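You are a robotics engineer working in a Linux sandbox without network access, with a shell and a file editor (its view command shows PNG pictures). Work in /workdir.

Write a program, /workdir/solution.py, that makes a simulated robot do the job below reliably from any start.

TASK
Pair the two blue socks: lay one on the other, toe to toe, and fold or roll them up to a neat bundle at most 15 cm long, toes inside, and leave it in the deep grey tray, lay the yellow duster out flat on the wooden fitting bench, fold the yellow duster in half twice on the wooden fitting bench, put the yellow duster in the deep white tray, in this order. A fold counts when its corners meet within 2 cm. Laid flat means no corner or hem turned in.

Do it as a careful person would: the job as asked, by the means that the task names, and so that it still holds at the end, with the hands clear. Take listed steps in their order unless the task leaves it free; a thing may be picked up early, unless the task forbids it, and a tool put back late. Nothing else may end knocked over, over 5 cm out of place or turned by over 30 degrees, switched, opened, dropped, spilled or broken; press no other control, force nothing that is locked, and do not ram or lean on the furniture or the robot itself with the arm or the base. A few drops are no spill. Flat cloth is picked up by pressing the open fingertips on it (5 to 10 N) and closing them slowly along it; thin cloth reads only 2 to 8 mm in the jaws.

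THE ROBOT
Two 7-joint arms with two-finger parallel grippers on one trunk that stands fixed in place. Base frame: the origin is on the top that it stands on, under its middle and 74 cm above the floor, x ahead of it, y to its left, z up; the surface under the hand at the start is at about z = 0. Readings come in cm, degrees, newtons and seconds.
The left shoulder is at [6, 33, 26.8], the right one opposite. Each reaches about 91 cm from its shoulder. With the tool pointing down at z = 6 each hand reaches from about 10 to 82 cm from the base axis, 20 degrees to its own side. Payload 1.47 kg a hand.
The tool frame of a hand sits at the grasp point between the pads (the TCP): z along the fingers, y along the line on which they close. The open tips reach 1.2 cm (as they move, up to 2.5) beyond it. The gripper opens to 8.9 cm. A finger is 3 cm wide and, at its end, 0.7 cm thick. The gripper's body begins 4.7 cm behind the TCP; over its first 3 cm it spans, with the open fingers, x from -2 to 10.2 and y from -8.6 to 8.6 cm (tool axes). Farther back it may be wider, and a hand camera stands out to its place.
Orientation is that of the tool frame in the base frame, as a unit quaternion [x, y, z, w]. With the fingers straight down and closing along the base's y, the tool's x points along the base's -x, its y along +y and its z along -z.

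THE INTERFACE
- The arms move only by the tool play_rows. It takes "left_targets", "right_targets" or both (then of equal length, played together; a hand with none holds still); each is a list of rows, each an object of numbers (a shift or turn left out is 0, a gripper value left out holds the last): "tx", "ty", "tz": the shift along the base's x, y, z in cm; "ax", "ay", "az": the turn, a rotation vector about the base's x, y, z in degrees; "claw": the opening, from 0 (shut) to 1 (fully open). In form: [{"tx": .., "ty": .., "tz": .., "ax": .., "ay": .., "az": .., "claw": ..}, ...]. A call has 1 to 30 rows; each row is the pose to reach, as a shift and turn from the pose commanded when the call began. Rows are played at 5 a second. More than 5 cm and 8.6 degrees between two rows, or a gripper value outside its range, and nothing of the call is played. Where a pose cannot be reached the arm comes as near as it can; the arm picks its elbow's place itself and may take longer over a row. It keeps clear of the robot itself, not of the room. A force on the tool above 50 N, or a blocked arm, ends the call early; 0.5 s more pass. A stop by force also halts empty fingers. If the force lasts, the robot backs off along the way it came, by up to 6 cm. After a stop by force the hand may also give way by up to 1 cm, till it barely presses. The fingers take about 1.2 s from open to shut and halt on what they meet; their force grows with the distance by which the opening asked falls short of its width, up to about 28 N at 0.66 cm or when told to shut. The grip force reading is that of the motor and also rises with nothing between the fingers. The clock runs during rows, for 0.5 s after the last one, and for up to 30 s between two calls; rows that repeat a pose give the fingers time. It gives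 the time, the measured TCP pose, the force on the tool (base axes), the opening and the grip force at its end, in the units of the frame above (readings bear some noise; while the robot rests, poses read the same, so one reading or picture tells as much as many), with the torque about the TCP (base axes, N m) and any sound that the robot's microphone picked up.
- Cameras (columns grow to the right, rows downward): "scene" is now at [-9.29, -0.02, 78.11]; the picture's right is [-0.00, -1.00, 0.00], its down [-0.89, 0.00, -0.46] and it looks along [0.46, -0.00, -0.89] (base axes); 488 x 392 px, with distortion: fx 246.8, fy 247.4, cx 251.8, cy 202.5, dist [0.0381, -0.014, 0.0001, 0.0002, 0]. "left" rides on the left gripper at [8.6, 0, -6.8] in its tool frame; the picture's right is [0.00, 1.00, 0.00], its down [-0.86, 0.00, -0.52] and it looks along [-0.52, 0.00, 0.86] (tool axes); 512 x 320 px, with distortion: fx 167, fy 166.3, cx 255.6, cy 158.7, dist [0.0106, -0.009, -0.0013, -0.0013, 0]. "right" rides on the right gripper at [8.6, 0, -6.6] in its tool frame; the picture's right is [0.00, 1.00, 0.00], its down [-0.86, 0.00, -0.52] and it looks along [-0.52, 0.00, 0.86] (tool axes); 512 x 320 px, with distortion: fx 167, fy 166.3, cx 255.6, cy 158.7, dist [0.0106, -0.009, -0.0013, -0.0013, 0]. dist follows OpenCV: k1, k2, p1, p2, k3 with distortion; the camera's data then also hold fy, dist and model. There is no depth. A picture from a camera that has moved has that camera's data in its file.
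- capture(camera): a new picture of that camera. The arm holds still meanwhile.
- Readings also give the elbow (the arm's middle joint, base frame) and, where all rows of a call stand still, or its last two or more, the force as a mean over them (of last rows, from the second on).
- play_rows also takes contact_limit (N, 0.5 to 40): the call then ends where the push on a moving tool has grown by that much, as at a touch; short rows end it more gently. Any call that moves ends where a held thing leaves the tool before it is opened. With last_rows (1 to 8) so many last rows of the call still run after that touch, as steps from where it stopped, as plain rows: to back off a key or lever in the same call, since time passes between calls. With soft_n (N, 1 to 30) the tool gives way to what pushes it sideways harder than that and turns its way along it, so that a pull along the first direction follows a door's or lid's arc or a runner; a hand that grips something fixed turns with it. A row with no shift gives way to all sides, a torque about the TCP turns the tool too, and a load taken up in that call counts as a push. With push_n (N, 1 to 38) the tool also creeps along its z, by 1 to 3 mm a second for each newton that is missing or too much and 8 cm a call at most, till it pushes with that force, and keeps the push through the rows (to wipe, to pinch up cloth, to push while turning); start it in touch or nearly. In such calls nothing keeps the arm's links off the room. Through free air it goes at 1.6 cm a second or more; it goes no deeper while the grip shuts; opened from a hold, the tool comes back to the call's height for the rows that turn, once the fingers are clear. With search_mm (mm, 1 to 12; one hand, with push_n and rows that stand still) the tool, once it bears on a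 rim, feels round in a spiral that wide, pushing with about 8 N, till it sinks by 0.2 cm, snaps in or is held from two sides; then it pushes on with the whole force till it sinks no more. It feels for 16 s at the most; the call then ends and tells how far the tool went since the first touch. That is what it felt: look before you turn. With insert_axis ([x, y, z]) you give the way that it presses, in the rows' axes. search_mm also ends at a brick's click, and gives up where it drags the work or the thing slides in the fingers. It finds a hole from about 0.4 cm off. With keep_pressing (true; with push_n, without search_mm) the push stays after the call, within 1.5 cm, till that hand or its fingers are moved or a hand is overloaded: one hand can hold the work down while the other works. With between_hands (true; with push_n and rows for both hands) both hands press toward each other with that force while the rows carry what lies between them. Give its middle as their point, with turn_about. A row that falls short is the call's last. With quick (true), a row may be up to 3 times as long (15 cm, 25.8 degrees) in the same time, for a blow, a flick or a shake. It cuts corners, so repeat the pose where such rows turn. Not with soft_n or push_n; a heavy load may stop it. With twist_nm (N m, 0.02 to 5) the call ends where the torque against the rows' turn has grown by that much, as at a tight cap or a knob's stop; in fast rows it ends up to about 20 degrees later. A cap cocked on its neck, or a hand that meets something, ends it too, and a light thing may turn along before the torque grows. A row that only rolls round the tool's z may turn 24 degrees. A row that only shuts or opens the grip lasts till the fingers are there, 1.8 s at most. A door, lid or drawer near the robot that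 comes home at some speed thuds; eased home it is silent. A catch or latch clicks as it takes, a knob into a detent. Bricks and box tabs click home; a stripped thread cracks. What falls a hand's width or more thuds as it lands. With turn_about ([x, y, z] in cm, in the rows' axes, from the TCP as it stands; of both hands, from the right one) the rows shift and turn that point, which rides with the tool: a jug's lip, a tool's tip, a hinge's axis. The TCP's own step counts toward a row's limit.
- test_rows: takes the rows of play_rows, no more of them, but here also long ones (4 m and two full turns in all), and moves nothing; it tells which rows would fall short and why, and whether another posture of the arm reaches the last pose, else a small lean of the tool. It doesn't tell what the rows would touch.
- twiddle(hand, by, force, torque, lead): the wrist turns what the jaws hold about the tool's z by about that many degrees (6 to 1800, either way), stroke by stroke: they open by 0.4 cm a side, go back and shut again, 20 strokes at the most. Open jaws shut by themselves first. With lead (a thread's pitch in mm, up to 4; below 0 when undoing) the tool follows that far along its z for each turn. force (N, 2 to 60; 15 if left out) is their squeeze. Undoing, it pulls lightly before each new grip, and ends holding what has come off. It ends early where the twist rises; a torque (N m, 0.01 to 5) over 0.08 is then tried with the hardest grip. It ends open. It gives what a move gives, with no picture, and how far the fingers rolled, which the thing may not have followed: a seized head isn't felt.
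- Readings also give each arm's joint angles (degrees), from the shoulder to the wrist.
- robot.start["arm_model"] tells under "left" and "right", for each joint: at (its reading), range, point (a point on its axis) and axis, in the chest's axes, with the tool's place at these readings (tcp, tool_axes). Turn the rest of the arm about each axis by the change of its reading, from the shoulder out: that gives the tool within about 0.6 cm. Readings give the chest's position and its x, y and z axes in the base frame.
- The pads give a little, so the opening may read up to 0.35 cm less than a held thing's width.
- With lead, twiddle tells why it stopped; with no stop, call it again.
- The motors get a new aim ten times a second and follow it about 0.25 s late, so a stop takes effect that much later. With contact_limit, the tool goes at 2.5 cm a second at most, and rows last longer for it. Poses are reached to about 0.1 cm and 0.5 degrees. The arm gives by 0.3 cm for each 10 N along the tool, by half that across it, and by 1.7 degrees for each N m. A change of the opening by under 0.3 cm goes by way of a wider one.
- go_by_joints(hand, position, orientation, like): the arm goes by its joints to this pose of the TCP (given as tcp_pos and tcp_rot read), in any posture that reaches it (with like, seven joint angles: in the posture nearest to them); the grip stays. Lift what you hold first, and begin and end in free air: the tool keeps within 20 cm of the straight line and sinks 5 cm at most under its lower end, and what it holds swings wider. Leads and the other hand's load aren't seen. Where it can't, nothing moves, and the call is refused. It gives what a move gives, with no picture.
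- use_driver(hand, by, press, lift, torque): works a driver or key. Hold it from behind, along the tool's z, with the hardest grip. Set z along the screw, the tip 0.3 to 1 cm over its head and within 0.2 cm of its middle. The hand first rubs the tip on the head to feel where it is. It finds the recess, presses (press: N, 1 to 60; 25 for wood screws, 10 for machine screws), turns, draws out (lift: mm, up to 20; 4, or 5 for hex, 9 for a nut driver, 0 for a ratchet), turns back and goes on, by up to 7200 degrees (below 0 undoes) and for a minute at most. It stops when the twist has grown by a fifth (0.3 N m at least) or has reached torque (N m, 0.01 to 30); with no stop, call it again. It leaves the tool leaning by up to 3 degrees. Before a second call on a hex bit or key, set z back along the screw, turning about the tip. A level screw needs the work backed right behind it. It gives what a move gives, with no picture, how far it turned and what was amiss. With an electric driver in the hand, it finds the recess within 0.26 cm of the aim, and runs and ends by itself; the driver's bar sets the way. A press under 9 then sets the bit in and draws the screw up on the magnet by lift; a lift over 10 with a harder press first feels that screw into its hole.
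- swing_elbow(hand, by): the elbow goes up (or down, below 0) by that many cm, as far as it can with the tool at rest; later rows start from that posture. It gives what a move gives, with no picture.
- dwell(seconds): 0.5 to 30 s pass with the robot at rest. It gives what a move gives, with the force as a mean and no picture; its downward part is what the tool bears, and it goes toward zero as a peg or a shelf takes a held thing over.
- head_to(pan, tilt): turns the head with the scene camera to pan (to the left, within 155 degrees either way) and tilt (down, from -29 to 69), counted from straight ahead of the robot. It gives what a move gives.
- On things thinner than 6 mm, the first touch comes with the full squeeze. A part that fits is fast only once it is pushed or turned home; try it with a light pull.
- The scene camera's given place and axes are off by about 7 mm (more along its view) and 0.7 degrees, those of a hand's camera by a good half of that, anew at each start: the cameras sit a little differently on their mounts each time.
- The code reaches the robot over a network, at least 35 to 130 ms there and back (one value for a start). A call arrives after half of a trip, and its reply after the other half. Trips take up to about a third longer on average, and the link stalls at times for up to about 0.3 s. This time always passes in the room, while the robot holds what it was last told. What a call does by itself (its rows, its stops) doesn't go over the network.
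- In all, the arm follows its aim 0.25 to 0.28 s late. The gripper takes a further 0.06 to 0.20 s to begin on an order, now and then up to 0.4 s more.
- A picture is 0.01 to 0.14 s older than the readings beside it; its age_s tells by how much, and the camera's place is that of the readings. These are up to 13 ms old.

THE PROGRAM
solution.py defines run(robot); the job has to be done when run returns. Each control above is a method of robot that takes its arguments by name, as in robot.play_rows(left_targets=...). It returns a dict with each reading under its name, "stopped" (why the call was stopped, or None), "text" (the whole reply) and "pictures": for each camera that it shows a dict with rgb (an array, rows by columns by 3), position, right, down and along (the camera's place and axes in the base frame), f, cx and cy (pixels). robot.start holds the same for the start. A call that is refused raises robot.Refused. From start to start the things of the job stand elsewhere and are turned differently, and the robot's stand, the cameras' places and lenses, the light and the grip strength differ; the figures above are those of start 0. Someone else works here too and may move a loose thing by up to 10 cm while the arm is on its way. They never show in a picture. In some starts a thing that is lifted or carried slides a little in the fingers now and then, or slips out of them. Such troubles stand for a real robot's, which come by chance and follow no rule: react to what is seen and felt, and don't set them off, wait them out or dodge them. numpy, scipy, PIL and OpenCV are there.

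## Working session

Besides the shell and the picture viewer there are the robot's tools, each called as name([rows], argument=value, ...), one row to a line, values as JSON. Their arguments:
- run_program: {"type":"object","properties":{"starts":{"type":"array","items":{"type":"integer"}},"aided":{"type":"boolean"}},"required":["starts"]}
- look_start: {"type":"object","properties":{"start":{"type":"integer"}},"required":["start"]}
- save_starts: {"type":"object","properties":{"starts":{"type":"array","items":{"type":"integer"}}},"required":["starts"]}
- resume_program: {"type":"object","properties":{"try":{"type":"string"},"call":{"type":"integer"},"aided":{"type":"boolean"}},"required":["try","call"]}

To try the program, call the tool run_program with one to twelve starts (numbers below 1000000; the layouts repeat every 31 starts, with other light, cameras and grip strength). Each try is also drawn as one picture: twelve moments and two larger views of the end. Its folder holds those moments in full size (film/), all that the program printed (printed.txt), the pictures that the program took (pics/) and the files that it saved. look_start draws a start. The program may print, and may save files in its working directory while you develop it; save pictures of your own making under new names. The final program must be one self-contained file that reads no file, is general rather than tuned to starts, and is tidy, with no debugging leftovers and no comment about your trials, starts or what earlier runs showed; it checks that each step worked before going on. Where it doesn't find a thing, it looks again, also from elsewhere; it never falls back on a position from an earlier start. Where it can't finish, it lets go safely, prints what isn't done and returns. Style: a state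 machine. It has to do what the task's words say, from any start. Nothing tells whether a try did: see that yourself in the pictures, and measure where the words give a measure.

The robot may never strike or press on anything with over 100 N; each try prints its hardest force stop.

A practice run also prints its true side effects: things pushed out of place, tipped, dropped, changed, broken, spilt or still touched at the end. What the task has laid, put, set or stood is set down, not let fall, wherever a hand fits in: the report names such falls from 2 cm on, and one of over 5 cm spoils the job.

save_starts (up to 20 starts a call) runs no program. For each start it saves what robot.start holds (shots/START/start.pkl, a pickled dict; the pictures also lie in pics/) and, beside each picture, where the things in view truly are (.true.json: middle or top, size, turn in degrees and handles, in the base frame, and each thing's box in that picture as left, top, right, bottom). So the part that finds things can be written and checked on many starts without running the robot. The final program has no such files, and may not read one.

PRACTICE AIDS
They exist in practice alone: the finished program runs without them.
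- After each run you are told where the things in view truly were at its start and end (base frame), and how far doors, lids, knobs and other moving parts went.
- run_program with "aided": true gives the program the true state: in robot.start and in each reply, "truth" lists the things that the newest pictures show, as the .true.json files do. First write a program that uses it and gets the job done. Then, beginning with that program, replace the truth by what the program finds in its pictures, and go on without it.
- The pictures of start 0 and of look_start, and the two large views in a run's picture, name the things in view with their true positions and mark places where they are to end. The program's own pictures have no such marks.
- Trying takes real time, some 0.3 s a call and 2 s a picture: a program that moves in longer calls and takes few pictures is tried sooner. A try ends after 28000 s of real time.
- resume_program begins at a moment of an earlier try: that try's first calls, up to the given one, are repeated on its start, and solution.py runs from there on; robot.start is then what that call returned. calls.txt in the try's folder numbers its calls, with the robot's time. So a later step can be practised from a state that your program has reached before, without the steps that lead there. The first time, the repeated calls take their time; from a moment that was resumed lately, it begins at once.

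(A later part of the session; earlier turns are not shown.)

```bash
cd /workdir; cat src/c_arms.py
```

```text
# --------------------------------------------------------------------------------------------
# Arms
# --------------------------------------------------------------------------------------------

PRESS = 0.45                # how far a pinch presses beyond the first touch
EMPTY = 0.15                # shut jaws that read less hold nothing


class Arms:
    """Moves, pinches and looks with either hand or both. Paths are given as {hand: [Pose, ...]}."""

    def __init__(self, robot):
        self.robot = robot
        self.room = None
        self.reading = robot.start
        self.aim = {hand: self.measured(hand) for hand in HANDS}
        self.opening = {hand: OPEN for hand in HANDS}
        self.leeway = 0.0       # how much of the arms' safety margin may be used up
        self.mount_errors = {hand: [] for hand in HANDS}

    def measured(self, hand):
        return np.array(self.reading[hand + "_tcp_pos"], float), Rotation.from_quat(self.reading[hand + "_tcp_rot"])

    def joints(self, hand):
        return np.array(self.reading[hand + "_joint angles"], float)

    def arm(self, hand):
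        return Arm.at_joints(hand, self.joints(hand))

    def force(self, hand):
        return np.array(self.reading.get(hand + "_mean force", self.reading[hand + "_ft_force"]), float)

    def width(self, hand):
        return float(self.reading[hand + "_gripper_width"])

    def holds(self, hand):
        return self.opening[hand] == 0.0

    def pose(self, hand):
        """The pose that a hand was told to take, with its turn counted the way that its wrist is wound."""
        pose = Pose.of_tool(*self.aim[hand], self.opening[hand])
        return replace(pose, turn=wrap(pose.turn, pose.turn - pose.roll(hand) + SIGN[hand] * self.joints(hand)[6]))

    def poses(self):
        return {hand: self.pose(hand) for hand in HANDS}

    def move(self, control, goals, **arguments):
        """Calls one of the robot's controls and returns why it stopped short of the goals, if it did."""
        try:
            self.reading = control(**arguments)
        except self.robot.Refused as refusal:
            raise NoWay(f"a move was refused: {refusal}")
        stopped = self.reading["stopped"]
        for hand in set(HANDS) - set(goals):
            if norm(self.measured(hand)[0] - self.aim[hand][0]) > 0.8:
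                self.aim[hand] = self.measured(hand)
        for hand, goal in goals.items():
            position, rotation = self.measured(hand)
            miss = norm(position - goal.tcp(self.opening[hand]))
            astray = stopped or miss > 0.8 or np.degrees((rotation * goal.rotation().inv()).magnitude()) > 3
            self.aim[hand] = (position, rotation) if astray else (goal.tcp(self.opening[hand]), goal.rotation())
            if miss > 2.0 and not stopped:
                stopped = f"the {hand} hand fell short"
        return stopped

    def play(self, rows, openings=None, **options):
        """Plays rows of poses, as many for each hand, with the jaws' opening for each row if it is to
        change. Returns why they were stopped, if they were."""
        def row(hand, pose, opening):
            position, rotation = self.aim[hand]
            values = (*(pose.tcp(opening) - position), *(pose.rotation() * rotation.inv()).as_rotvec(degrees=True), opening / OPEN)
            return dict(zip(("tx", "ty", "tz", "ax", "ay", "az", "claw"), map(float, values)))

        rows = {hand: list(zip(poses, repeat(self.opening[hand]) if openings is None else openings)) for hand, poses in rows.items()}
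        for first in range(0, len(next(iter(rows.values()))), 30):
            part = {hand: steps[first:first + 30] for hand, steps in rows.items()}
            targets = {hand + "_targets": [row(hand, *step) for step in steps] for hand, steps in part.items()}
            self.opening.update({hand: steps[-1][1] for hand, steps in part.items()})
            stopped = self.move(self.robot.play_rows, {hand: steps[-1][0] for hand, steps in part.items()}, **targets, **options)
            if stopped:
                return stopped
        return None

    def steer(self, rows, **options):
        """Plays rows as far as they keep the arms clear, and sets elbows right on the way where they drift."""
        stalls = 0
        while stalls < 3:
            counts = {hand: self.safe_rows(hand, rows[hand], alone=len(rows) == 1) for hand in rows}
            count = min(counts.values())
            stopped = self.play({hand: rows[hand][:count] for hand in rows}, **options)
            rows, stalls = {hand: rows[hand][count:] for hand in rows}, 1 if count else stalls + 1
            if stopped or not any(rows.values()):
                return stopped
            for hand in rows:
                if counts[hand] == count and stalls < 3:
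                    self.set_elbow(hand, self.room.swivel[hand] + (stalls - 1) * SWIVEL / 2)
        raise NoWay("an arm would touch something")

    def safe_rows(self, hand, rows, alone):
        """How many of the rows can be played before the elbow has to be set right."""
        postures = follow(hand, self.joints(hand), rows, self.opening[hand])
        arm, unclear = Arm.at_joints(hand, postures), ~self.clear(hand, postures, alone)
        drift = np.abs(arm.swivel() - self.room.swivel[hand])
        if not unclear.any() and drift.max() < max(drift[0] + 3.0, 22.0):
            return len(rows)
        return np.argmax(np.r_[unclear, True] | np.r_[False, (drift > 10.0) & (arm.tip[:, 2] > 2.5)])

    def set_elbow(self, hand, swivel):
        """Brings an elbow to a swivel, in steps so small that the hand stays where it is."""
        pose = self.pose(hand)
        for _ in range(6):
            start, lack = self.joints(hand), swivel - self.arm(hand).swivel()
            if abs(lack) < 4.0:
                return
            between = swivel - lack + np.clip(lack, -13.0, 13.0)
            ends = self.room.postures(hand, replace(pose, swivel=between - self.room.swivel[hand]), self.opening[hand])
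            step = min(ends - start, key=lambda step: np.abs(step).max())
            posture = follow(hand, start + step * min(25.0 / np.abs(step).max(), 1.0), [pose], self.opening[hand])[0]
            if np.abs(posture - start).max() > 35.0 or not self.clear(hand, sweep(start, posture), alone=True).all():
                return
            self.swing(hand, pose, posture)

    def glide(self, paths, step=4.4):
        """Moves through the poses, step cm a row at most. Both hands pass their poses together."""
        stopped = self.steer(self.room.rows(self.poses(), paths, step))
        if stopped:
            raise Setback(stopped)

    def feel(self, goals, step, force):
        """Moves toward the goals until a hand meets that much resistance; tells whether one did."""
        stopped = self.steer(in_rows(self.poses(), {hand: [goal] for hand, goal in goals.items()}, step), contact_limit=force)
        if stopped and "as much as was asked" not in stopped:
            raise Setback(stopped)
        return bool(stopped)

    def clear(self, hand, postures, alone):
        """Which postures keep an arm off the walls, and if it moves alone also off the other arm."""
        now, then, other = self.arm(hand), Arm.at_joints(hand, postures), self.arm(OTHER[hand])
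        off_other = then.gap(other) + self.leeway > min(now.gap(other) - 0.5, -3.0)
        off_walls = self.room.off_walls(then) + self.leeway > np.minimum(self.room.off_walls(now) - 0.2, -0.6)
        return off_walls.all(axis=-1) & (off_other | (not alone))

    def swing(self, hand, goal, posture):
        """Goes to a pose by the joints."""
        if not self.clear(hand, sweep(self.joints(hand), posture), alone=True).all():
            raise NoWay(f"the {hand} arm would touch something")
        stopped = self.move(self.robot.go_by_joints, {hand: goal}, hand=hand, position=goal.tcp(self.opening[hand]).tolist(),
                            orientation=goal.rotation().as_quat().tolist(), like=posture.tolist())
        if stopped:
            raise Setback(stopped)

    def itinerary(self, legs):
        """How cramped it is to take the hands to poses one after the other, and the swings that do it."""
        joints, total, swings = {hand: self.joints(hand) for hand in HANDS}, 0.0, []
        for hand, goal in legs:
            ends = self.room.postures(hand, goal, self.opening[hand])
            if norm(Arm.at_joints(hand, ends[0]).centres - Arm.at_joints(hand, joints[hand]).centres).max() > 1.5:
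                cramp, way = self.room.route(hand, joints[hand], ends, Arm.at_joints(OTHER[hand], joints[OTHER[hand]]))
                swings += [(hand, Arm.at_joints(hand, stop).pose(self.opening[hand]), stop) for stop in way[:-1]] + [(hand, goal, way[-1])]
                total, joints[hand] = total + cramp, way[-1]
        return total, swings

    def travel(self, goals, openings=()):
        """Takes hands through free air to their goals, one after the other, and a hand without one home."""
        goals = {hand: self.room.within_reach(hand, replace(goal, z=max(goal.z, CLEAR))) for hand, goal in goals.items()}
        goals, jaws = {**self.room.home, **goals}, {**self.opening, **dict(openings)}
        rising = {hand: [replace(now, z=max(now.z, CLEAR))] for hand, now in self.poses().items()
                  if now.z < CLEAR - 1.5 or jaws[hand] != self.opening[hand]}
        if rising:
            self.opening.update(jaws)
            self.glide(rising)
        plans = []
        for by_home, (first, second) in product((0, 1), OTHER.items()):
            plans.append(self.itinerary([(second, self.room.home[second])] * by_home + [(first, goals[first]), (second, goals[second])]))
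            if plans[-1][0] < 3 * STOP:
                break
        for hand, goal, posture in min(plans, key=lambda plan: plan[0])[1]:
            try:
                self.swing(hand, goal, posture)
            except NoWay:
                self.glide({hand: [unwound(hand, goal)]})

    def run_jaws(self, poses, openings):
        stopped = self.play(poses, openings)
        if stopped:
            raise Setback(stopped)

    def set_jaws(self, poses, opening, rest=1):
        """Slowly opens or closes the jaws with the fingertips kept at their height, then rests for some rows."""
        now = min(max(self.width(hand) for hand in poses), OPEN)
        openings = [*np.linspace(now, opening, 2 + int(abs(opening - now) / 0.9)), *[opening] * rest]
        self.run_jaws({hand: [pose] * len(openings) for hand, pose in poses.items()}, openings)

    def touch(self, grips, top):
        """Lowers the fingertips onto cloth that is no higher than top; returns how high each hand met it."""
        self.glide({hand: [replace(grip, z=top + 0.3)] for hand, grip in grips.items()}, 3.0)
        heights = {}
        for hand, grip in grips.items():
            self.feel({hand: replace(grip, z=-0.3)}, 0.4, 3.5)
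            heights[hand] = Pose.of_tool(*self.measured(hand), self.opening[hand]).z
        return heights

    def pinch(self, grips, top, press=PRESS):
        """Presses the open fingertips on cloth and closes them along it."""
        heights = self.touch(grips, top)
        self.set_jaws({hand: replace(grip, z=max(heights[hand] - press, 0.03)) for hand, grip in grips.items()}, 0.0, rest=2)
        self.check_hold(grips)

    def scoop(self, grips, inward, flap):
        """Takes layers of cloth by their edge: one fingertip presses them down and stays, while the
        other sweeps the edge in along the bench."""
        heights = self.touch(grips, flap.top)

        def pose(hand, width):
            tilt = min(np.degrees(np.arcsin(np.clip((heights[hand] - flap.sink) / (width + FINGER_END), 0.0, 1.0))), 22.0)
            return by_finger(grips[hand].xy + inward * flap.opening / 2, heights[hand] - flap.press, inward, grips[hand].turn, tilt, width)

        widths = [*np.linspace(flap.opening, flap.thickness, 2 + int((flap.opening - flap.thickness) / 0.45)), *[flap.thickness] * 4]
        down = in_rows(self.poses(), {hand: [pose(hand, flap.opening)] * 2 for hand in grips}, 0.5)
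        self.run_jaws(down, None)
        self.run_jaws({hand: [pose(hand, width) for width in widths] for hand in grips}, widths[:-4] + [0.0] * 4)
        self.check_hold(grips)

    def stroke(self, hand, pin, way, top, lift=0.4):
        """Holds cloth down with one finger while the other strokes it flat, away from there."""
        height = self.touch({hand: pin}, top)[hand] - 0.15
        widths = [*np.linspace(self.opening[hand], GATHER_JAWS, 14), GATHER_JAWS]
        poses = [by_finger(pin.xy, height, -way, pin.turn, -min(np.degrees(lift / width), 7.0), width) for width in widths]
        self.run_jaws({hand: poses}, widths)
        self.glide({hand: [poses[-1].shifted(up=up) for up in (3.0, 9.0)]}, 2.5)

    def check_hold(self, hands):
        for hand in hands:
            if self.width(hand) < EMPTY:
                raise Setback(f"the {hand} hand holds nothing")

    def let_go(self, hands, opening):
        poses = {hand: self.pose(hand) for hand in hands}
        self.set_jaws(poses, opening)
        self.glide({hand: [pose.shifted(up=3), pose.shifted(up=8)] for hand, pose in poses.items()}, 2.7)

    def open_from(self, hand, still, opening):
        """Opens the jaws so that the finger on one side stays where it is."""
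        pose, now = self.pose(hand), self.width(hand)
        across = pose.axes()[1] * np.sign(pose.axes()[1][:2] @ still)
        widths = [*np.linspace(now, opening, 2 + int((opening - now) / 0.6)), opening]
        self.run_jaws({hand: [pose.shifted(across[:2] * (now - width) / 2, across[2] * (now - width) / 2) for width in widths]}, widths)

    def scene(self, pan, tilt=66.0):
        self.move(self.robot.head_to, {}, pan=pan, tilt=tilt)
        return self.picture("scene")

    def picture(self, camera):
        view = View(self.robot.capture(camera=camera)["pictures"][camera])
        if camera != "scene":
            self.correct(view, camera)
            view.block(self.arm(OTHER[camera]))
            for base in SHOULDER.values():
                view.block(Balls([[*base[:2], z] for z in (3, 9, 15, 21, 27)], [6.0, 6.0, 6.5, 8.5, 10.0]))
        if self.room:
            view.balance(self.room.bench)
        return view

    def correct(self, view, hand):
        tcp, rotation = self.measured(hand)
        if self.width(hand) > OPEN - 0.1:
            error = view.mount_error(tcp, rotation)
            if error is not None:
                self.mount_errors[hand].append(error)
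        if self.mount_errors[hand]:
            view.position = view.position + rotation.apply(np.median(self.mount_errors[hand], axis=0))
        view.block_fingers(tcp, rotation, self.width(hand))

    def lookouts(self, hand, box):
        """The best poses from which a hand's camera has a box on the bench in view, clear of its fingers, each with its cost."""
        height, slant, roll = (v.ravel() for v in np.meshgrid((36.0, 44.0), np.arange(-24.0, 33.0, 8.0), np.arange(-135.0, 136.0, 22.5)))
        now, outward = self.pose(hand), direction(box.centre - SHOULDER[hand][:2])
        turn = heading(outward) + roll
        poses = Pose(np.zeros(2), 0.0, turn, unit(turn) * 13.0 + outward * slant[:, None])
        camera = raised(box.centre - outward * (height * np.tan(np.radians(slant)))[:, None], height)
        tool = np.stack(poses.axes(), -2)
        tip = camera - poses.tcp(OPEN) - CAMERA_IN_TOOL @ tool
        poses = replace(poses, xy=tip[:, :2], z=tip[:, 2])
        right, down, along = np.einsum("ct,ntb,nmb->cnm", CAMERA_AXES, tool, raised(box.corners(), 0.0) - camera[:, None])
        cut = np.max([np.abs(right) - 1.4 * along, -down - 0.88 * along, down - 0.13 * along], axis=(0, 2))
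        costs = (np.maximum(cut, 0.0) + height / 8 + np.abs(slant) / 4 + np.abs(turn - now.turn) / 90 + norm(poses.xy - now.xy) / 40
                 - 100 * np.minimum(self.room.margin(hand, poses, alone=True) - 1.5, 0.0))
        return [(costs[i], hand, poses.at(i)) for i in np.argsort(costs)[:4]]

    def look(self, box):
        """A picture of a part of the bench from above; by the hand that is holding something, if one is."""
        holding = [hand for hand in HANDS if self.holds(hand)]
        least, choice = np.inf, None
        for cost, hand, pose in sorted(chain(*(self.lookouts(hand, box) for hand in holding or HANDS)), key=lambda option: option[0]):
            if cost + 2 * STOP < least:
                ends = self.room.postures(hand, pose, OPEN)
                cost += 2 * self.room.route(hand, self.joints(hand), ends, self.room.idle[OTHER[hand]])[0]
                least, choice = min((least, choice), (cost, (hand, pose)), key=lambda option: option[0])
        hand, pose = choice
        self.travel({hand: pose, OTHER[hand]: self.room.aside(OTHER[hand], box, self.room.arm(hand, pose))}, {} if holding else {hand: OPEN})
        return self.picture(hand)
```

```bash
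cd /workdir; cat src/a_geometry.py
```

```text
"""Pairs the blue socks and puts them in the grey tray, then lays out the yellow duster, folds it
twice and puts it in the white tray.

Lengths are in cm and angles in degrees, in the robot's base frame; the bench top is at z = 0.
"""
from collections import Counter
from contextlib import suppress
from dataclasses import dataclass, field, replace
from itertools import chain, permutations, product, repeat

import cv2
import numpy as np
from scipy import ndimage
from scipy.optimize import least_squares
from scipy.spatial.transform import Rotation

HANDS = ("left", "right")
OTHER = {"left": "right", "right": "left"}
SHOULDER = {"left": np.array([6.0, 33.0, 26.8]), "right": np.array([6.0, -33.0, 26.8])}
OPEN = 8.89                 # widest opening of the jaws
CAMERA_IN_TOOL = np.array([8.6, 0.0, -6.7])
CAMERA_AXES = np.array([[0.0, 1.0, 0.0], [-0.855, 0.0, -0.518], [-0.518, 0.0, 0.855]])     # right, down, along
UPPER_ARM, FOREARM = np.array([29.3, 5.25]), np.array([34.25, -7.75])       # along each one's axis and across it
HAND_LENGTH = 27.2          # from the shut fingertips back to the flange
WRIST_OFFSET = 7.6          # from the flange across to the wrist joint
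WRIST_SPAN = (16.5, 63.4)   # usable distances of the wrist joint from the shoulder
JOINT_RANGE = np.array([[-175, -116, -175, -3, -175, -95, -175], [175, 118, 175, 181, 175, 178, 175]])
SHELF_HEIGHT, SHELF_DEPTH = 61.5, 24.0      # of the shelf on the wall behind the bench
ARM_BASE, SHOULDER_BULK, MAST = 8.5, 11.0, 4.0      # radii of an arm's base, of its shoulder and of the head's mast
ROLL_LIMIT = 162.0          # of the last joint, in plans
UP = np.array([0.0, 0.0, 1.0])
SWIVEL = 25.0               # by which an elbow is swung from straight up where it needs room
STOP = 0.8                  # what a stop on the way counts against a cm that an arm lacks of free room
SIGN = {"left": 1.0, "right": -1.0}
CLEAR = 11.0                # height at which the fingertips pass over everything on the bench
FINGER_END = 0.7            # thickness of a fingertip
TRAY_SIDE, TRAY_HEIGHT, TRAY_FLOOR = 20.0, 4.6, 0.4


class Setback(Exception):
    """A step went wrong in a way that a new look and another attempt may mend."""


class NoWay(Setback):
    """A move was refused; nothing has moved."""


def best(options):
    """The option with the highest score, which is its first entry."""
    option = max(options, key=lambda option: option[0], default=None)
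    if option is None:
        raise Setback("there is no way to take the cloth")
    return option


# --------------------------------------------------------------------------------------------
# Plane geometry and poses
# --------------------------------------------------------------------------------------------

def unit(angle):
    return np.stack([np.cos(np.radians(angle)), np.sin(np.radians(angle))], -1)


def heading(v):
    return np.degrees(np.arctan2(v[..., 1], v[..., 0]))


def wrap(angle, around=0.0, period=360.0):
    return (angle - around + period / 2) % period - period / 2 + around


def dot(a, b):
    return np.einsum("...i,...i", a, b)


def norm(v):
    return np.sqrt(dot(v, v))


def direction(v):
    return v / np.maximum(norm(v), 1e-9)[..., None]


def left_of(v):
    return np.stack([-v[..., 1], v[..., 0]], -1)


def cross(a, b):
    return a[..., 0] * b[..., 1] - a[..., 1] * b[..., 0]


def normal(a, b):
    """The cross product in space."""
    return a[..., [1, 2, 0]] * b[..., [2, 0, 1]] - a[..., [2, 0, 1]] * b[..., [1, 2, 0]]


def mixed(a, b, angle):
    """The direction that lies at an angle from a toward b."""
    angle = np.radians(angle)[..., None]
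    return a * np.cos(angle) + b * np.sin(angle)


def angle_about(axis, a, b):
    return np.degrees(np.arctan2(dot(normal(a, b), axis), dot(a, b) - dot(a, axis) * dot(b, axis)))


def turned(v, angle):
    c, s = unit(angle)
    return np.asarray(v) @ np.array([[c, s], [-s, c]])


def raised(xy, z):
    xy, z = np.broadcast_arrays(xy, np.asarray(z)[..., None])
    return np.concatenate([xy, z[..., :1]], -1)


def fit_line(points):
    """Middle and direction of the best line through points, pointing from the first to the last."""
    middle = points.mean(axis=0)
    along = np.linalg.svd(points - middle, full_matrices=False)[2][0]
    return middle, along if along @ (points[-1] - points[0]) >= 0 else -along


def meet(a, b):
    """Where two lines, each given as (point, direction), cross."""
    slope = cross(a[1], b[1])
    return a[0] + a[1] * cross(b[0] - a[0], b[1]) / (slope if abs(slope) > 1e-6 else 1e-6)


def finger_length(opening):
    """How far the fingertips reach beyond the TCP: they swing forward as they close."""
    return 5.5 * np.sqrt(1 - (0.6448 - (OPEN - opening) / 11) ** 2) - 3.0


@dataclass
class Pose:
    """A hand's pose: where its fingertips are, the heading of its camera side (the jaws close
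    across that), and the heading and angle by which the fingers lean from straight down."""
    xy: np.ndarray
    z: float
    turn: float
    lean: np.ndarray = field(default_factory=lambda: np.zeros(2))
    swivel: float = 0.0     # by which the elbow is swung to the left of its usual place

    def rotation(self):
        tilt = Rotation.from_rotvec([self.lean[1], -self.lean[0], 0.0], degrees=True)
        return tilt * Rotation.from_euler("yz", [180.0, self.turn - 180.0], degrees=True)

    def axes(self):
        """The directions of the camera side, of the jaws' closing and of the fingers. The fields may be arrays."""
        way, (cos, sin) = direction(self.lean), np.moveaxis(unit(norm(self.lean)), -1, 0)
        level = [raised(v + way * (dot(v, way) * (cos - 1))[..., None], dot(v, way) * sin) for v in (unit(self.turn), unit(self.turn + 90))]
        return *level, raised(way * sin[..., None], -cos)

    def gripper(self, opening):
        """Points on the outside of the fingers and on the lower edges of the gripper's body."""
        back = np.arange(0.0, 7.1, 0.7)
        out = np.minimum(opening / 2 + FINGER_END + 0.53 * back, 8.6)
        points = [(x, side * y, -b) for x in (-1.5, 1.5) for side in (-1, 1) for y, b in zip(out, back)]
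        points += [(x, y, -4.7 - finger_length(opening)) for x in np.linspace(-2.0, 10.2, 6) for y in (-3.5, 0.0, 3.5)]
        return raised(self.xy, self.z)[..., None, :] + np.array(points) @ np.stack(np.broadcast_arrays(*self.axes()), -2)

    def tcp(self, opening):
        return raised(self.xy, self.z) - finger_length(opening) * self.axes()[2]

    def toward(self, other, share):
        return Pose(self.xy + (other.xy - self.xy) * share, self.z + (other.z - self.z) * share,
                    self.turn + (other.turn - self.turn) * share, self.lean + (other.lean - self.lean) * share)

    def at(self, index):
        """One pose or several out of a pose whose fields are arrays."""
        shape = np.broadcast_shapes(self.xy.shape[:-1], np.shape(self.z), np.shape(self.turn), self.lean.shape[:-1])
        xy, lean = (np.broadcast_to(v, shape + (2,))[index] for v in (self.xy, self.lean))
        z, turn, swivel = (np.broadcast_to(v, shape)[index] for v in (self.z, self.turn, self.swivel))
        return Pose(xy, z, turn, lean, swivel)

    def roll(self, hand):
        """Roughly how far the hand is turned from having its camera side away from the shoulder."""
        return self.turn - heading(self.xy - SHOULDER[hand][:2])

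    def shifted(self, by=(0.0, 0.0), up=0.0):
        return replace(self, xy=self.xy + by, z=self.z + up)

    @staticmethod
    def stacked(poses):
        return Pose(*(np.array([getattr(pose, name) for pose in poses]) for name in ("xy", "z", "turn", "lean")))

    @staticmethod
    def of_tool(tcp, rotation, opening):
        fingers = rotation.apply([0.0, 0.0, 1.0])
        lean = direction(fingers[:2]) * np.degrees(np.arccos(np.clip(-fingers[2], -1, 1)))
        upright = Rotation.from_rotvec([-lean[1], lean[0], 0.0], degrees=True) * rotation
        tip = tcp + fingers * finger_length(opening)
        return Pose(tip[:2], float(tip[2]), heading(upright.apply([1.0, 0.0, 0.0])), lean)


@dataclass
class Box:
    """A rectangle on the bench."""
    centre: np.ndarray
    angle: float
    size: np.ndarray

    def local(self, xy):
        return turned(xy - self.centre, -self.angle)

    def distance(self, xy):
        """How far points are outside it; below zero inside."""
        beyond = np.abs(self.local(xy)) - self.size / 2
        return norm(np.maximum(beyond, 0.0)) + np.minimum(beyond.max(axis=-1), 0.0)

    def corners(self):
        return self.centre + turned(np.array([[1, 1], [-1, 1], [-1, -1], [1, -1]]) * self.size / 2, self.angle)

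    @staticmethod
    def around(points):
        """The least rectangle round points, with its long side first."""
        centre, size, angle = cv2.minAreaRect(np.asarray(points, np.float32))
        return Box(np.array(centre), angle + 90 * (size[0] < size[1]), np.array(sorted(size, reverse=True)))


class Balls:
    """Balls that cover something. Their centres may have leading axes, for many places at once."""

    def __init__(self, centres, radii):
        self.centres, self.radii = np.asarray(centres, float), np.asarray(radii, float)

    def gap(self, other):
        apart = norm(self.centres[..., :, None, :] - other.centres[..., None, :, :])
        return (apart - self.radii[:, None] - other.radii).min(axis=(-1, -2))


class Arm(Balls):
    """An arm in one posture or many. It is given by the directions of its upper arm, of the elbow's
    hinge, of its forearm and from the wrist joint to the flange, and by the tool's axes."""
    RADII = np.array([8.8, 6.7, 6.5, 5.0, 6.0, 5.5, 10.5, 7.5, 4.5, 5.0, 5.0])
    RIDGE_RADII = np.array([6.0, 6.0, 5.2, 5.0, 5.0, 5.5, 5.0])
    HAND = slice(-3, None)

    def __init__(self, hand, upper, hinge, fore, offset, tool):
        self.hand, self.upper, self.hinge, self.fore, self.offset, self.tool = hand, upper, hinge, fore, offset, tool
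        camera, across, fingers = tool
        elbow = self.elbow = SHOULDER[hand] + UPPER_ARM[0] * upper + UPPER_ARM[1] * normal(hinge, upper)
        wrist = self.wrist = elbow + FOREARM[0] * fore + FOREARM[1] * normal(hinge, fore)
        flange = self.flange = wrist + WRIST_OFFSET * offset
        self.tip = flange + HAND_LENGTH * fingers
        body, hub, tube = self.tip - 9.5 * fingers, elbow - 9.0 * hinge, wrist - 24.3 * fore
        parts = [SHOULDER[hand] + 15.5 * upper, elbow - 8.0 * hinge, elbow + 1.5 * hinge, *(wrist - back * fore for back in (28.0, 21.0, 11.0)),
                 wrist, flange, body + 8.6 * camera, body + 3.0 * across, body - 3.0 * across]
        ridge = [*(hub + (tube - hub) * share for share in (0.4, 0.7, 1.0)), wrist - 16.0 * fore, wrist - 8.0 * fore, wrist, flange]
        super().__init__(np.stack(np.broadcast_arrays(*parts), -2), self.RADII)
        self.ridge = Balls(np.stack(np.broadcast_arrays(*ridge), -2), self.RIDGE_RADII)     # a closer fit of its highest parts
        self.limits = np.inf        # how far it is from the ends of its reach

    @staticmethod
    def at_joints(hand, joints):
        x, y, z = np.eye(3)
        links = []
        for number, angle in enumerate(np.moveaxis(joints, -1, 0)):
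            if number % 2:
                z, x = mixed(z, x, angle), mixed(x, z, -angle)
            else:
                x, y = mixed(x, y, -SIGN[hand] * angle), mixed(y, x, SIGN[hand] * angle)
            links.append((x, y, z))
        arm = Arm(hand, links[2][2], links[3][1], links[3][2], -links[5][0], (-x, -y, z))
        arm.joint_axes = [y if number % 2 else -SIGN[hand] * z for number, (_, y, z) in enumerate(links)]
        return arm

    @staticmethod
    def at_pose(hand, pose, swivel):
        """The arm whose elbow is swung from straight up to the left by an angle."""
        tool = pose.axes()
        flange = raised(pose.xy, pose.z) - HAND_LENGTH * tool[2] - SHOULDER[hand]
        knuckle = normal(UP, flange)
        for _ in range(3):
            offset = direction(normal(tool[2], knuckle))
            wrist = flange - WRIST_OFFSET * offset
            span, line = norm(wrist), direction(wrist)
            left = direction(normal(UP, line))
            hinge = mixed(left, normal(left, line), swivel)
            rise, fall = (np.degrees(np.arccos(np.clip((a ** 2 + span ** 2 - b ** 2) / (2 * a * span), -1, 1)))
                          for a, b in permutations([norm(UPPER_ARM), norm(FOREARM)]))
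            upper, fore = (mixed(line, normal(line, hinge), angle) for angle in (heading(UPPER_ARM) + rise, heading(FOREARM) - fall))
            knuckle = normal(fore, tool[2])
            knuckle = knuckle * dot(knuckle, hinge)[..., None] + 0.02 * hinge
        arm = Arm(hand, upper, hinge, fore, offset, tool)
        roll = wrap(angle_about(tool[2], tool[0], offset), pose.roll(hand))
        arm.limits = np.min(np.broadcast_arrays(span - WRIST_SPAN[0], WRIST_SPAN[1] - span, (ROLL_LIMIT - np.abs(roll)) / 3,
                                                dot(wrist[..., :2], direction(flange[..., :2])) - 3.0), axis=0)
        return arm

    def swivel(self):
        line = direction(self.wrist - SHOULDER[self.hand])
        return angle_about(line, self.hinge, normal(UP, line))

    def joints(self):
        """The two sets of joint angles for it, with the shoulder bent forward and backward."""
        sign, (camera, _, fingers) = -SIGN[self.hand], self.tool
        knuckle, sets = normal(self.offset, fingers), []
        for way in (1, -1):
            pivot = direction(normal(UP, self.upper)) * way
            turns = ((sign * UP, np.array([0.0, 1.0, 0.0]), pivot), (pivot, UP, self.upper), (sign * self.upper, pivot, self.hinge),
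                     (self.hinge, self.upper, self.fore), (sign * self.fore, self.hinge, knuckle), (knuckle, self.fore, fingers),
                     (sign * fingers, self.offset, camera))
            sets.append(np.stack([angle_about(*turn) for turn in turns], -1))
        return wrap(np.array(sets), JOINT_RANGE.mean(axis=0))

    def pose(self, opening):
        return Pose.of_tool(self.tip - finger_length(0.0) * self.tool[2], Rotation.from_matrix(self.tool).inv(), opening)


def in_range(joints):
    """By how many degrees postures are within the joints' ranges."""
    return np.minimum(joints - JOINT_RANGE[0], JOINT_RANGE[1] - joints).min(axis=-1)


def follow(hand, joints, poses, opening):
    """The joint angles at which an arm passes poses when it moves its joints as little as it can."""
    def least_step(jacobian, error):
        return np.degrees(jacobian @ np.linalg.solve(jacobian.T @ jacobian + 1e-4 * np.eye(6), error))

    passed = []
    for pose in poses:
        tcp, rotation = pose.tcp(opening), pose.rotation()
        for _ in range(2):
            arm = Arm.at_joints(hand, joints)
            now, axes = arm.tip - finger_length(0.0) * arm.tool[2], np.array(arm.joint_axes)
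            levers = now - np.array([SHOULDER[hand]] * 3 + [arm.elbow, arm.wrist, arm.wrist, arm.flange])
            jacobian = np.hstack([normal(axes, levers) / 100, axes])
            error = np.r_[(tcp - now) / 100, (rotation * Rotation.from_matrix(arm.tool)).as_rotvec()]
            step = least_step(jacobian, error)
            stuck = np.clip(joints + step, *JOINT_RANGE) != joints + step
            joints = np.clip(joints + (least_step(jacobian * ~stuck[:, None], error) if stuck.any() else step), *JOINT_RANGE)
        passed.append(joints)
    return np.array(passed)


class Room:
    """The bench, the walls that may stand along it, the trays on it, and how the arms best keep clear of these."""

    def __init__(self, bench):
        self.bench = bench
        self.trays = {}
        normals = unit(bench.angle + np.arange(4) * 90.0)
        offsets = normals @ bench.centre + np.tile(bench.size / 2, 2)
        back = 1 if offsets[1] > offsets[3] else 3
        right_end = 0 if normals[0, 1] < normals[2, 1] else 2
        self.wall_normals = normals[[back, right_end]]
        self.wall_offsets = np.maximum(offsets[[back, right_end]], self.wall_normals @ SHOULDER["right"][:2] + Arm.RADII[0] + 0.7)
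        self.swivel = {hand: self.best_swivel(hand) for hand in HANDS}
        self.home = {hand: self.aside(hand) for hand in HANDS}
        self.idle = {hand: self.arm(hand, self.home[hand]) for hand in HANDS}

    def best_swivel(self, hand):
        """An elbow that would stand under the shelf is kept swung away from the wall, and any other straight up."""
        under_shelf = self.wall_offsets[0] - SHOULDER[hand][:2] @ self.wall_normals[0] < SHELF_DEPTH + 15.0
        return -SWIVEL * np.sign(self.wall_normals[0, 1]) * under_shelf

    def arm(self, hand, pose):
        return Arm.at_pose(hand, pose, self.swivel[hand] + pose.swivel)

    def aside(self, hand, box=None, other=None):
        """Where an idle hand waits: far to its own side, and clear of a box at which the other arm looks."""
        bearing, reach, swivel = (v.ravel() for v in np.meshgrid(SIGN[hand] * np.arange(-45.0, 61.0, 5.0), np.arange(29.0, 62.0, 2.0), (0.0, SWIVEL)))
        poses = Pose(SHOULDER[hand][:2] + reach[:, None] * unit(bearing), CLEAR, bearing, swivel=swivel)
        arm = self.arm(hand, poses)
        score = SIGN[hand] * poses.xy[:, 1] - reach - swivel / 3 + 30 * np.minimum(self.clearance(arm), 1.0)
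        if box:
            score += 8 * np.minimum(box.distance(poses.xy), 10.0) + 30 * np.minimum(arm.gap(other), 3.0)
        return poses.at(score.argmax())

    def off_trays(self, xy):
        return np.min([tray.distance(xy) for tray in self.trays.values()], axis=0) if self.trays else np.inf

    def off_obstacles(self, xy):
        """How far points of the bench top are from the trays and the robot's own feet."""
        feet = [norm(xy - foot[:2]) - 7.5 for foot in (*SHOULDER.values(), np.zeros(2))]
        return np.minimum(np.min(feet, axis=0), self.off_trays(xy))

    def free(self, xy):
        """How far points are inside the clear part of the bench top."""
        return np.minimum(-self.bench.distance(xy), self.off_obstacles(xy))

    def off_walls(self, arm):
        """How far each part of an arm is from the walls and the shelf. The narrow room under the shelf counts double."""
        gaps = self.wall_offsets - arm.centres[..., :2] @ self.wall_normals.T - arm.radii[:, None]
        before = self.wall_offsets[0] - SHELF_DEPTH - arm.ridge.centres[..., :2] @ self.wall_normals[0]
        under = SHELF_HEIGHT - arm.ridge.centres[..., 2]
        off_shelf = np.hypot(np.maximum(before, 0.0), np.maximum(under, 0.0)) + np.minimum(np.maximum(before, under), 0.0) - arm.ridge.radii
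        return np.concatenate([np.minimum(gaps[..., 0], gaps[..., 1]), 2 * off_shelf], axis=-1)

    def off_rims(self, pose, opening):
        """How far the gripper is from the walls of the trays, be it inside or outside them."""
        points = pose.gripper(opening)
        over = np.maximum(points[..., 2] - TRAY_HEIGHT, 0.0)
        return np.min([np.hypot(tray.distance(points[..., :2]), over).min(axis=-1) for tray in self.trays.values()], axis=0) - 0.5

    def off_robot(self, arm):
        """How far an arm is from the robot's fixed parts."""
        xy = arm.centres[..., :2]
        off_bases = [(norm(xy - base[:2]) - ARM_BASE - arm.radii)[..., Arm.HAND].min(axis=-1) for base in SHOULDER.values()]
        off_shoulder = arm.gap(Balls([SHOULDER[OTHER[arm.hand]]], [SHOULDER_BULK]))
        return np.min([(norm(xy) - MAST - arm.radii).min(axis=-1), off_shoulder, *off_bases], axis=0)

    def clearance(self, arm):
        """The room, in cm, that an arm has left to its own limits, the robot and the walls."""
        return np.minimum(arm.limits, np.minimum(self.off_walls(arm).min(axis=-1), self.off_robot(arm)))

    def margin(self, hand, pose, alone=False):
        """An arm's clearance at poses, and when it works alone also that to the other arm at home."""
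        arm = self.arm(hand, pose)
        return np.minimum(self.clearance(arm), arm.gap(self.idle[OTHER[hand]])) if alone else self.clearance(arm)

    def leaning(self, hand, pose, alone=False):
        """The least extra lean, away from the shoulder or toward it, that brings poses within
        reach, and the margin that they have with it."""
        margin = np.array(self.margin(hand, pose))
        lean, short = np.array(pose.at(...).lean), margin < 0
        if short.any():
            tight, extras = pose.at(short), np.r_[0.0, np.outer((5, 10, 15, 20, 26, 32, 38, 45), (1, -1)).ravel()][:, None]
            leans = tight.lean + extras[..., None] * direction(tight.xy - SHOULDER[hand][:2])
            margins = self.margin(hand, replace(tight, lean=leans))
            pick = np.argmax(np.minimum(margins, 0.0) + (margins >= 0) - np.abs(extras) / 50 - 99 * (norm(leans) > 55), axis=0), range(short.sum())
            lean[short], margin[short] = leans[pick], margins[pick]
        return lean, self.margin(hand, replace(pose, lean=lean), alone) if alone else margin

    def within_reach(self, hand, pose):
        return replace(pose, lean=self.leaning(hand, pose)[0])

    def eased(self, hand, rows):
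        """Rows of poses with a smoothly changing extra lean where they would be out of reach."""
        poses = Pose.stacked(rows)
        if self.margin(hand, poses).min() >= 0:
            return rows
        extras = np.arange(-60.0, 61.0, 5.0)
        leans = poses.lean[:, None] + extras[:, None] * direction(poses.xy - SHOULDER[hand][:2])[:, None]
        margins = self.margin(hand, Pose(poses.xy[:, None], poses.z[:, None], poses.turn[:, None], leans))
        costs = 10 * np.maximum(0.3 - margins, 0.0) + np.abs(extras) / 100 + np.maximum(norm(leans) - 55.0, 0.0)
        change = np.abs(extras[:, None] - extras)
        change = np.where(change <= 10, change ** 2 / 500, np.inf)
        total, origins = np.where(extras == 0, 0.0, np.inf), []
        for cost in costs:
            origins.append((total + change).argmin(axis=1))
            total = (total + change).min(axis=1) + cost
        picks = [(total + np.abs(extras) / 10).argmin()]
        for origin in origins[:0:-1]:
            picks.append(origin[picks[-1]])
        return [replace(row, lean=lean[pick]) for row, lean, pick in zip(rows, leans, picks[::-1])]

    def rows(self, starts, paths, step):
        """The rows that take the hands along paths, leaning where they have to."""
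        leant = {hand: self.within_reach(hand, Pose.stacked(path)) for hand, path in paths.items()}
        rows = in_rows(starts, {hand: map(leant[hand].at, range(len(path))) for hand, path in paths.items()}, step)
        return in_rows(starts, {hand: self.eased(hand, rows[hand]) for hand in rows}, 4.8, 8.3)

    def ease_of(self, starts, paths):
        """How well one hand or both can follow paths: zero at best, and far below where they cannot."""
        rows = {hand: Pose.stacked(rows) for hand, rows in self.rows(starts, paths, 4.0).items()}
        scores = [6 * min(self.margin(hand, poses, alone=len(rows) == 1).min(), 0.0) - norm(poses.lean).max() / 30 for hand, poses in rows.items()]
        if len(rows) == 2:
            scores.append(self.apart(rows).min() - 2.0)
        return min(scores)

    def apart(self, poses):
        """The gap between the two arms at their poses."""
        return self.arm("left", poses["left"]).gap(self.arm("right", poses["right"]))

    def postures(self, hand, pose, opening):
        """The sets of joint angles with which an arm takes a pose."""
        sets = self.arm(hand, pose).joints()
        usable = in_range(sets) >= min(in_range(sets).max(), 4.0)
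        return np.array([follow(hand, joints, [pose], opening)[0] for joints in sets[usable]])

    def cramp(self, hand, starts, ends, other):
        """How cramped moves by the joints are: near zero for a short one through free air."""
        arm = Arm.at_joints(hand, sweep(starts, ends))
        first, last = arm.tip[..., :1, :], arm.tip[..., -1:, :]
        bow, gaps = norm(arm.tip - sweep(first[..., 0, :], last[..., 0, :])), arm.gap(other)
        sag = np.maximum(np.minimum(first, last)[..., 2] - 3.0, CLEAR - 2.0) - arm.tip[..., 2]
        others = np.stack([1.0 - self.off_robot(arm), 2.5 - gaps, (8.0 - gaps) / 30, (bow - 16.0) / 2, sag], -1)
        lacks = np.maximum(np.concatenate([1.0 - self.off_walls(arm), others], -1), 0.0)
        beyond_ends = np.maximum(lacks - sweep(lacks[..., 0, :], lacks[..., -1, :]), 0.0)
        return (beyond_ends + lacks / 4).sum(axis=(-1, -2)) + np.abs(ends - starts).max(axis=-1) / 400

    def stops(self, hand, z, roll):
        """Roomy postures by way of which an arm may travel."""
        bearing, reach, swivel = (v.ravel() for v in np.meshgrid(SIGN[hand] * np.arange(-90.0, 61.0, 15.0), np.arange(29.0, 70.0, 8.0), (-30.0, 0.0, 30.0)))
        arm = Arm.at_pose(hand, Pose(SHOULDER[hand][:2] + reach[:, None] * unit(bearing), z, bearing + roll), swivel)
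        sets = arm.joints()
        return sets[(self.clearance(arm) > 0.5) & (in_range(sets) > 4.0)]

    def route(self, hand, start, ends, other):
        """The least cramped way from a posture to one of several, direct or with one or two stops: its cramp and its postures."""
        backward = 0.5 * (ends[:, 1] < 0) * (self.swivel[hand] != 0)        # from there the elbow would rise on the way out
        direct = self.cramp(hand, start, ends, other) + backward
        ways = [(direct.min(), [ends[direct.argmin()]])]
        if direct.min() > 2 * STOP:
            z = max(Arm.at_joints(hand, np.array([start, ends[0]])).tip[:, 2].min(), CLEAR)
            stops = self.stops(hand, z, np.clip(SIGN[hand] * (start[6] + ends[0, 6]) / 2, -140.0, 140.0))
            out, onward = self.cramp(hand, start, stops, other) + STOP, self.cramp(hand, stops[:, None], ends, other) + backward
            end, onward = ends[onward.argmin(axis=1)], onward.min(axis=1)
            ways += [(out[i] + onward[i], [stops[i], end[i]]) for i in np.argsort(out + onward)[:1]]
            if min(cramp for cramp, _ in ways) > 4 * STOP:
                i, j = (v.ravel() for v in np.meshgrid(np.argsort(out)[:16], np.argsort(onward)[:16]))
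                total = out[i] + self.cramp(hand, stops[i], stops[j], other) + STOP + onward[j]
                ways += [(total[k], [stops[i[k]], stops[j[k]], end[j[k]]]) for k in np.argsort(total)[:1]]
        return min(ways, key=lambda way: way[0])


def sweep(start, end):
    """Evenly spaced steps from start to end, along a new axis before the last."""
    return start[..., None, :] + (end - start)[..., None, :] * np.linspace(0.0, 1.0, 15)[:, None]


def in_rows(starts, paths, step, most_swing=7.8):
    """Paths cut into rows of step cm at most, so that both hands pass their poses together."""
    rows = {hand: [] for hand in paths}
    for goals in zip(*paths.values()):
        goals, count = dict(zip(paths, goals)), 1
        for hand, goal in goals.items():
            swing = np.hypot(goal.turn - starts[hand].turn, norm(goal.lean - starts[hand].lean))
            way = norm(goal.tcp(0.0) - starts[hand].tcp(0.0))
            count = max(count, int(np.ceil(way / step)), int(np.ceil(swing / most_swing)))
        for hand, goal in goals.items():
            rows[hand] += [starts[hand].toward(goal, k / count) for k in range(1, count + 1)]
        starts = goals
    return rows


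def unwound(hand, pose):
    """The same pose with its turn counted so that the wrist is not rolled past its stop."""
    return replace(pose, turn=pose.turn + wrap(pose.roll(hand)) - pose.roll(hand))


def by_finger(xy, z, side, turn, tilt, opening):
    """The pose that has the finger on one side at a place, and higher than the other by a tilt."""
    cos, sin = unit(tilt)
    return Pose(xy - side * cos * opening / 2, z - sin * opening / 2, turn, side * tilt)
```

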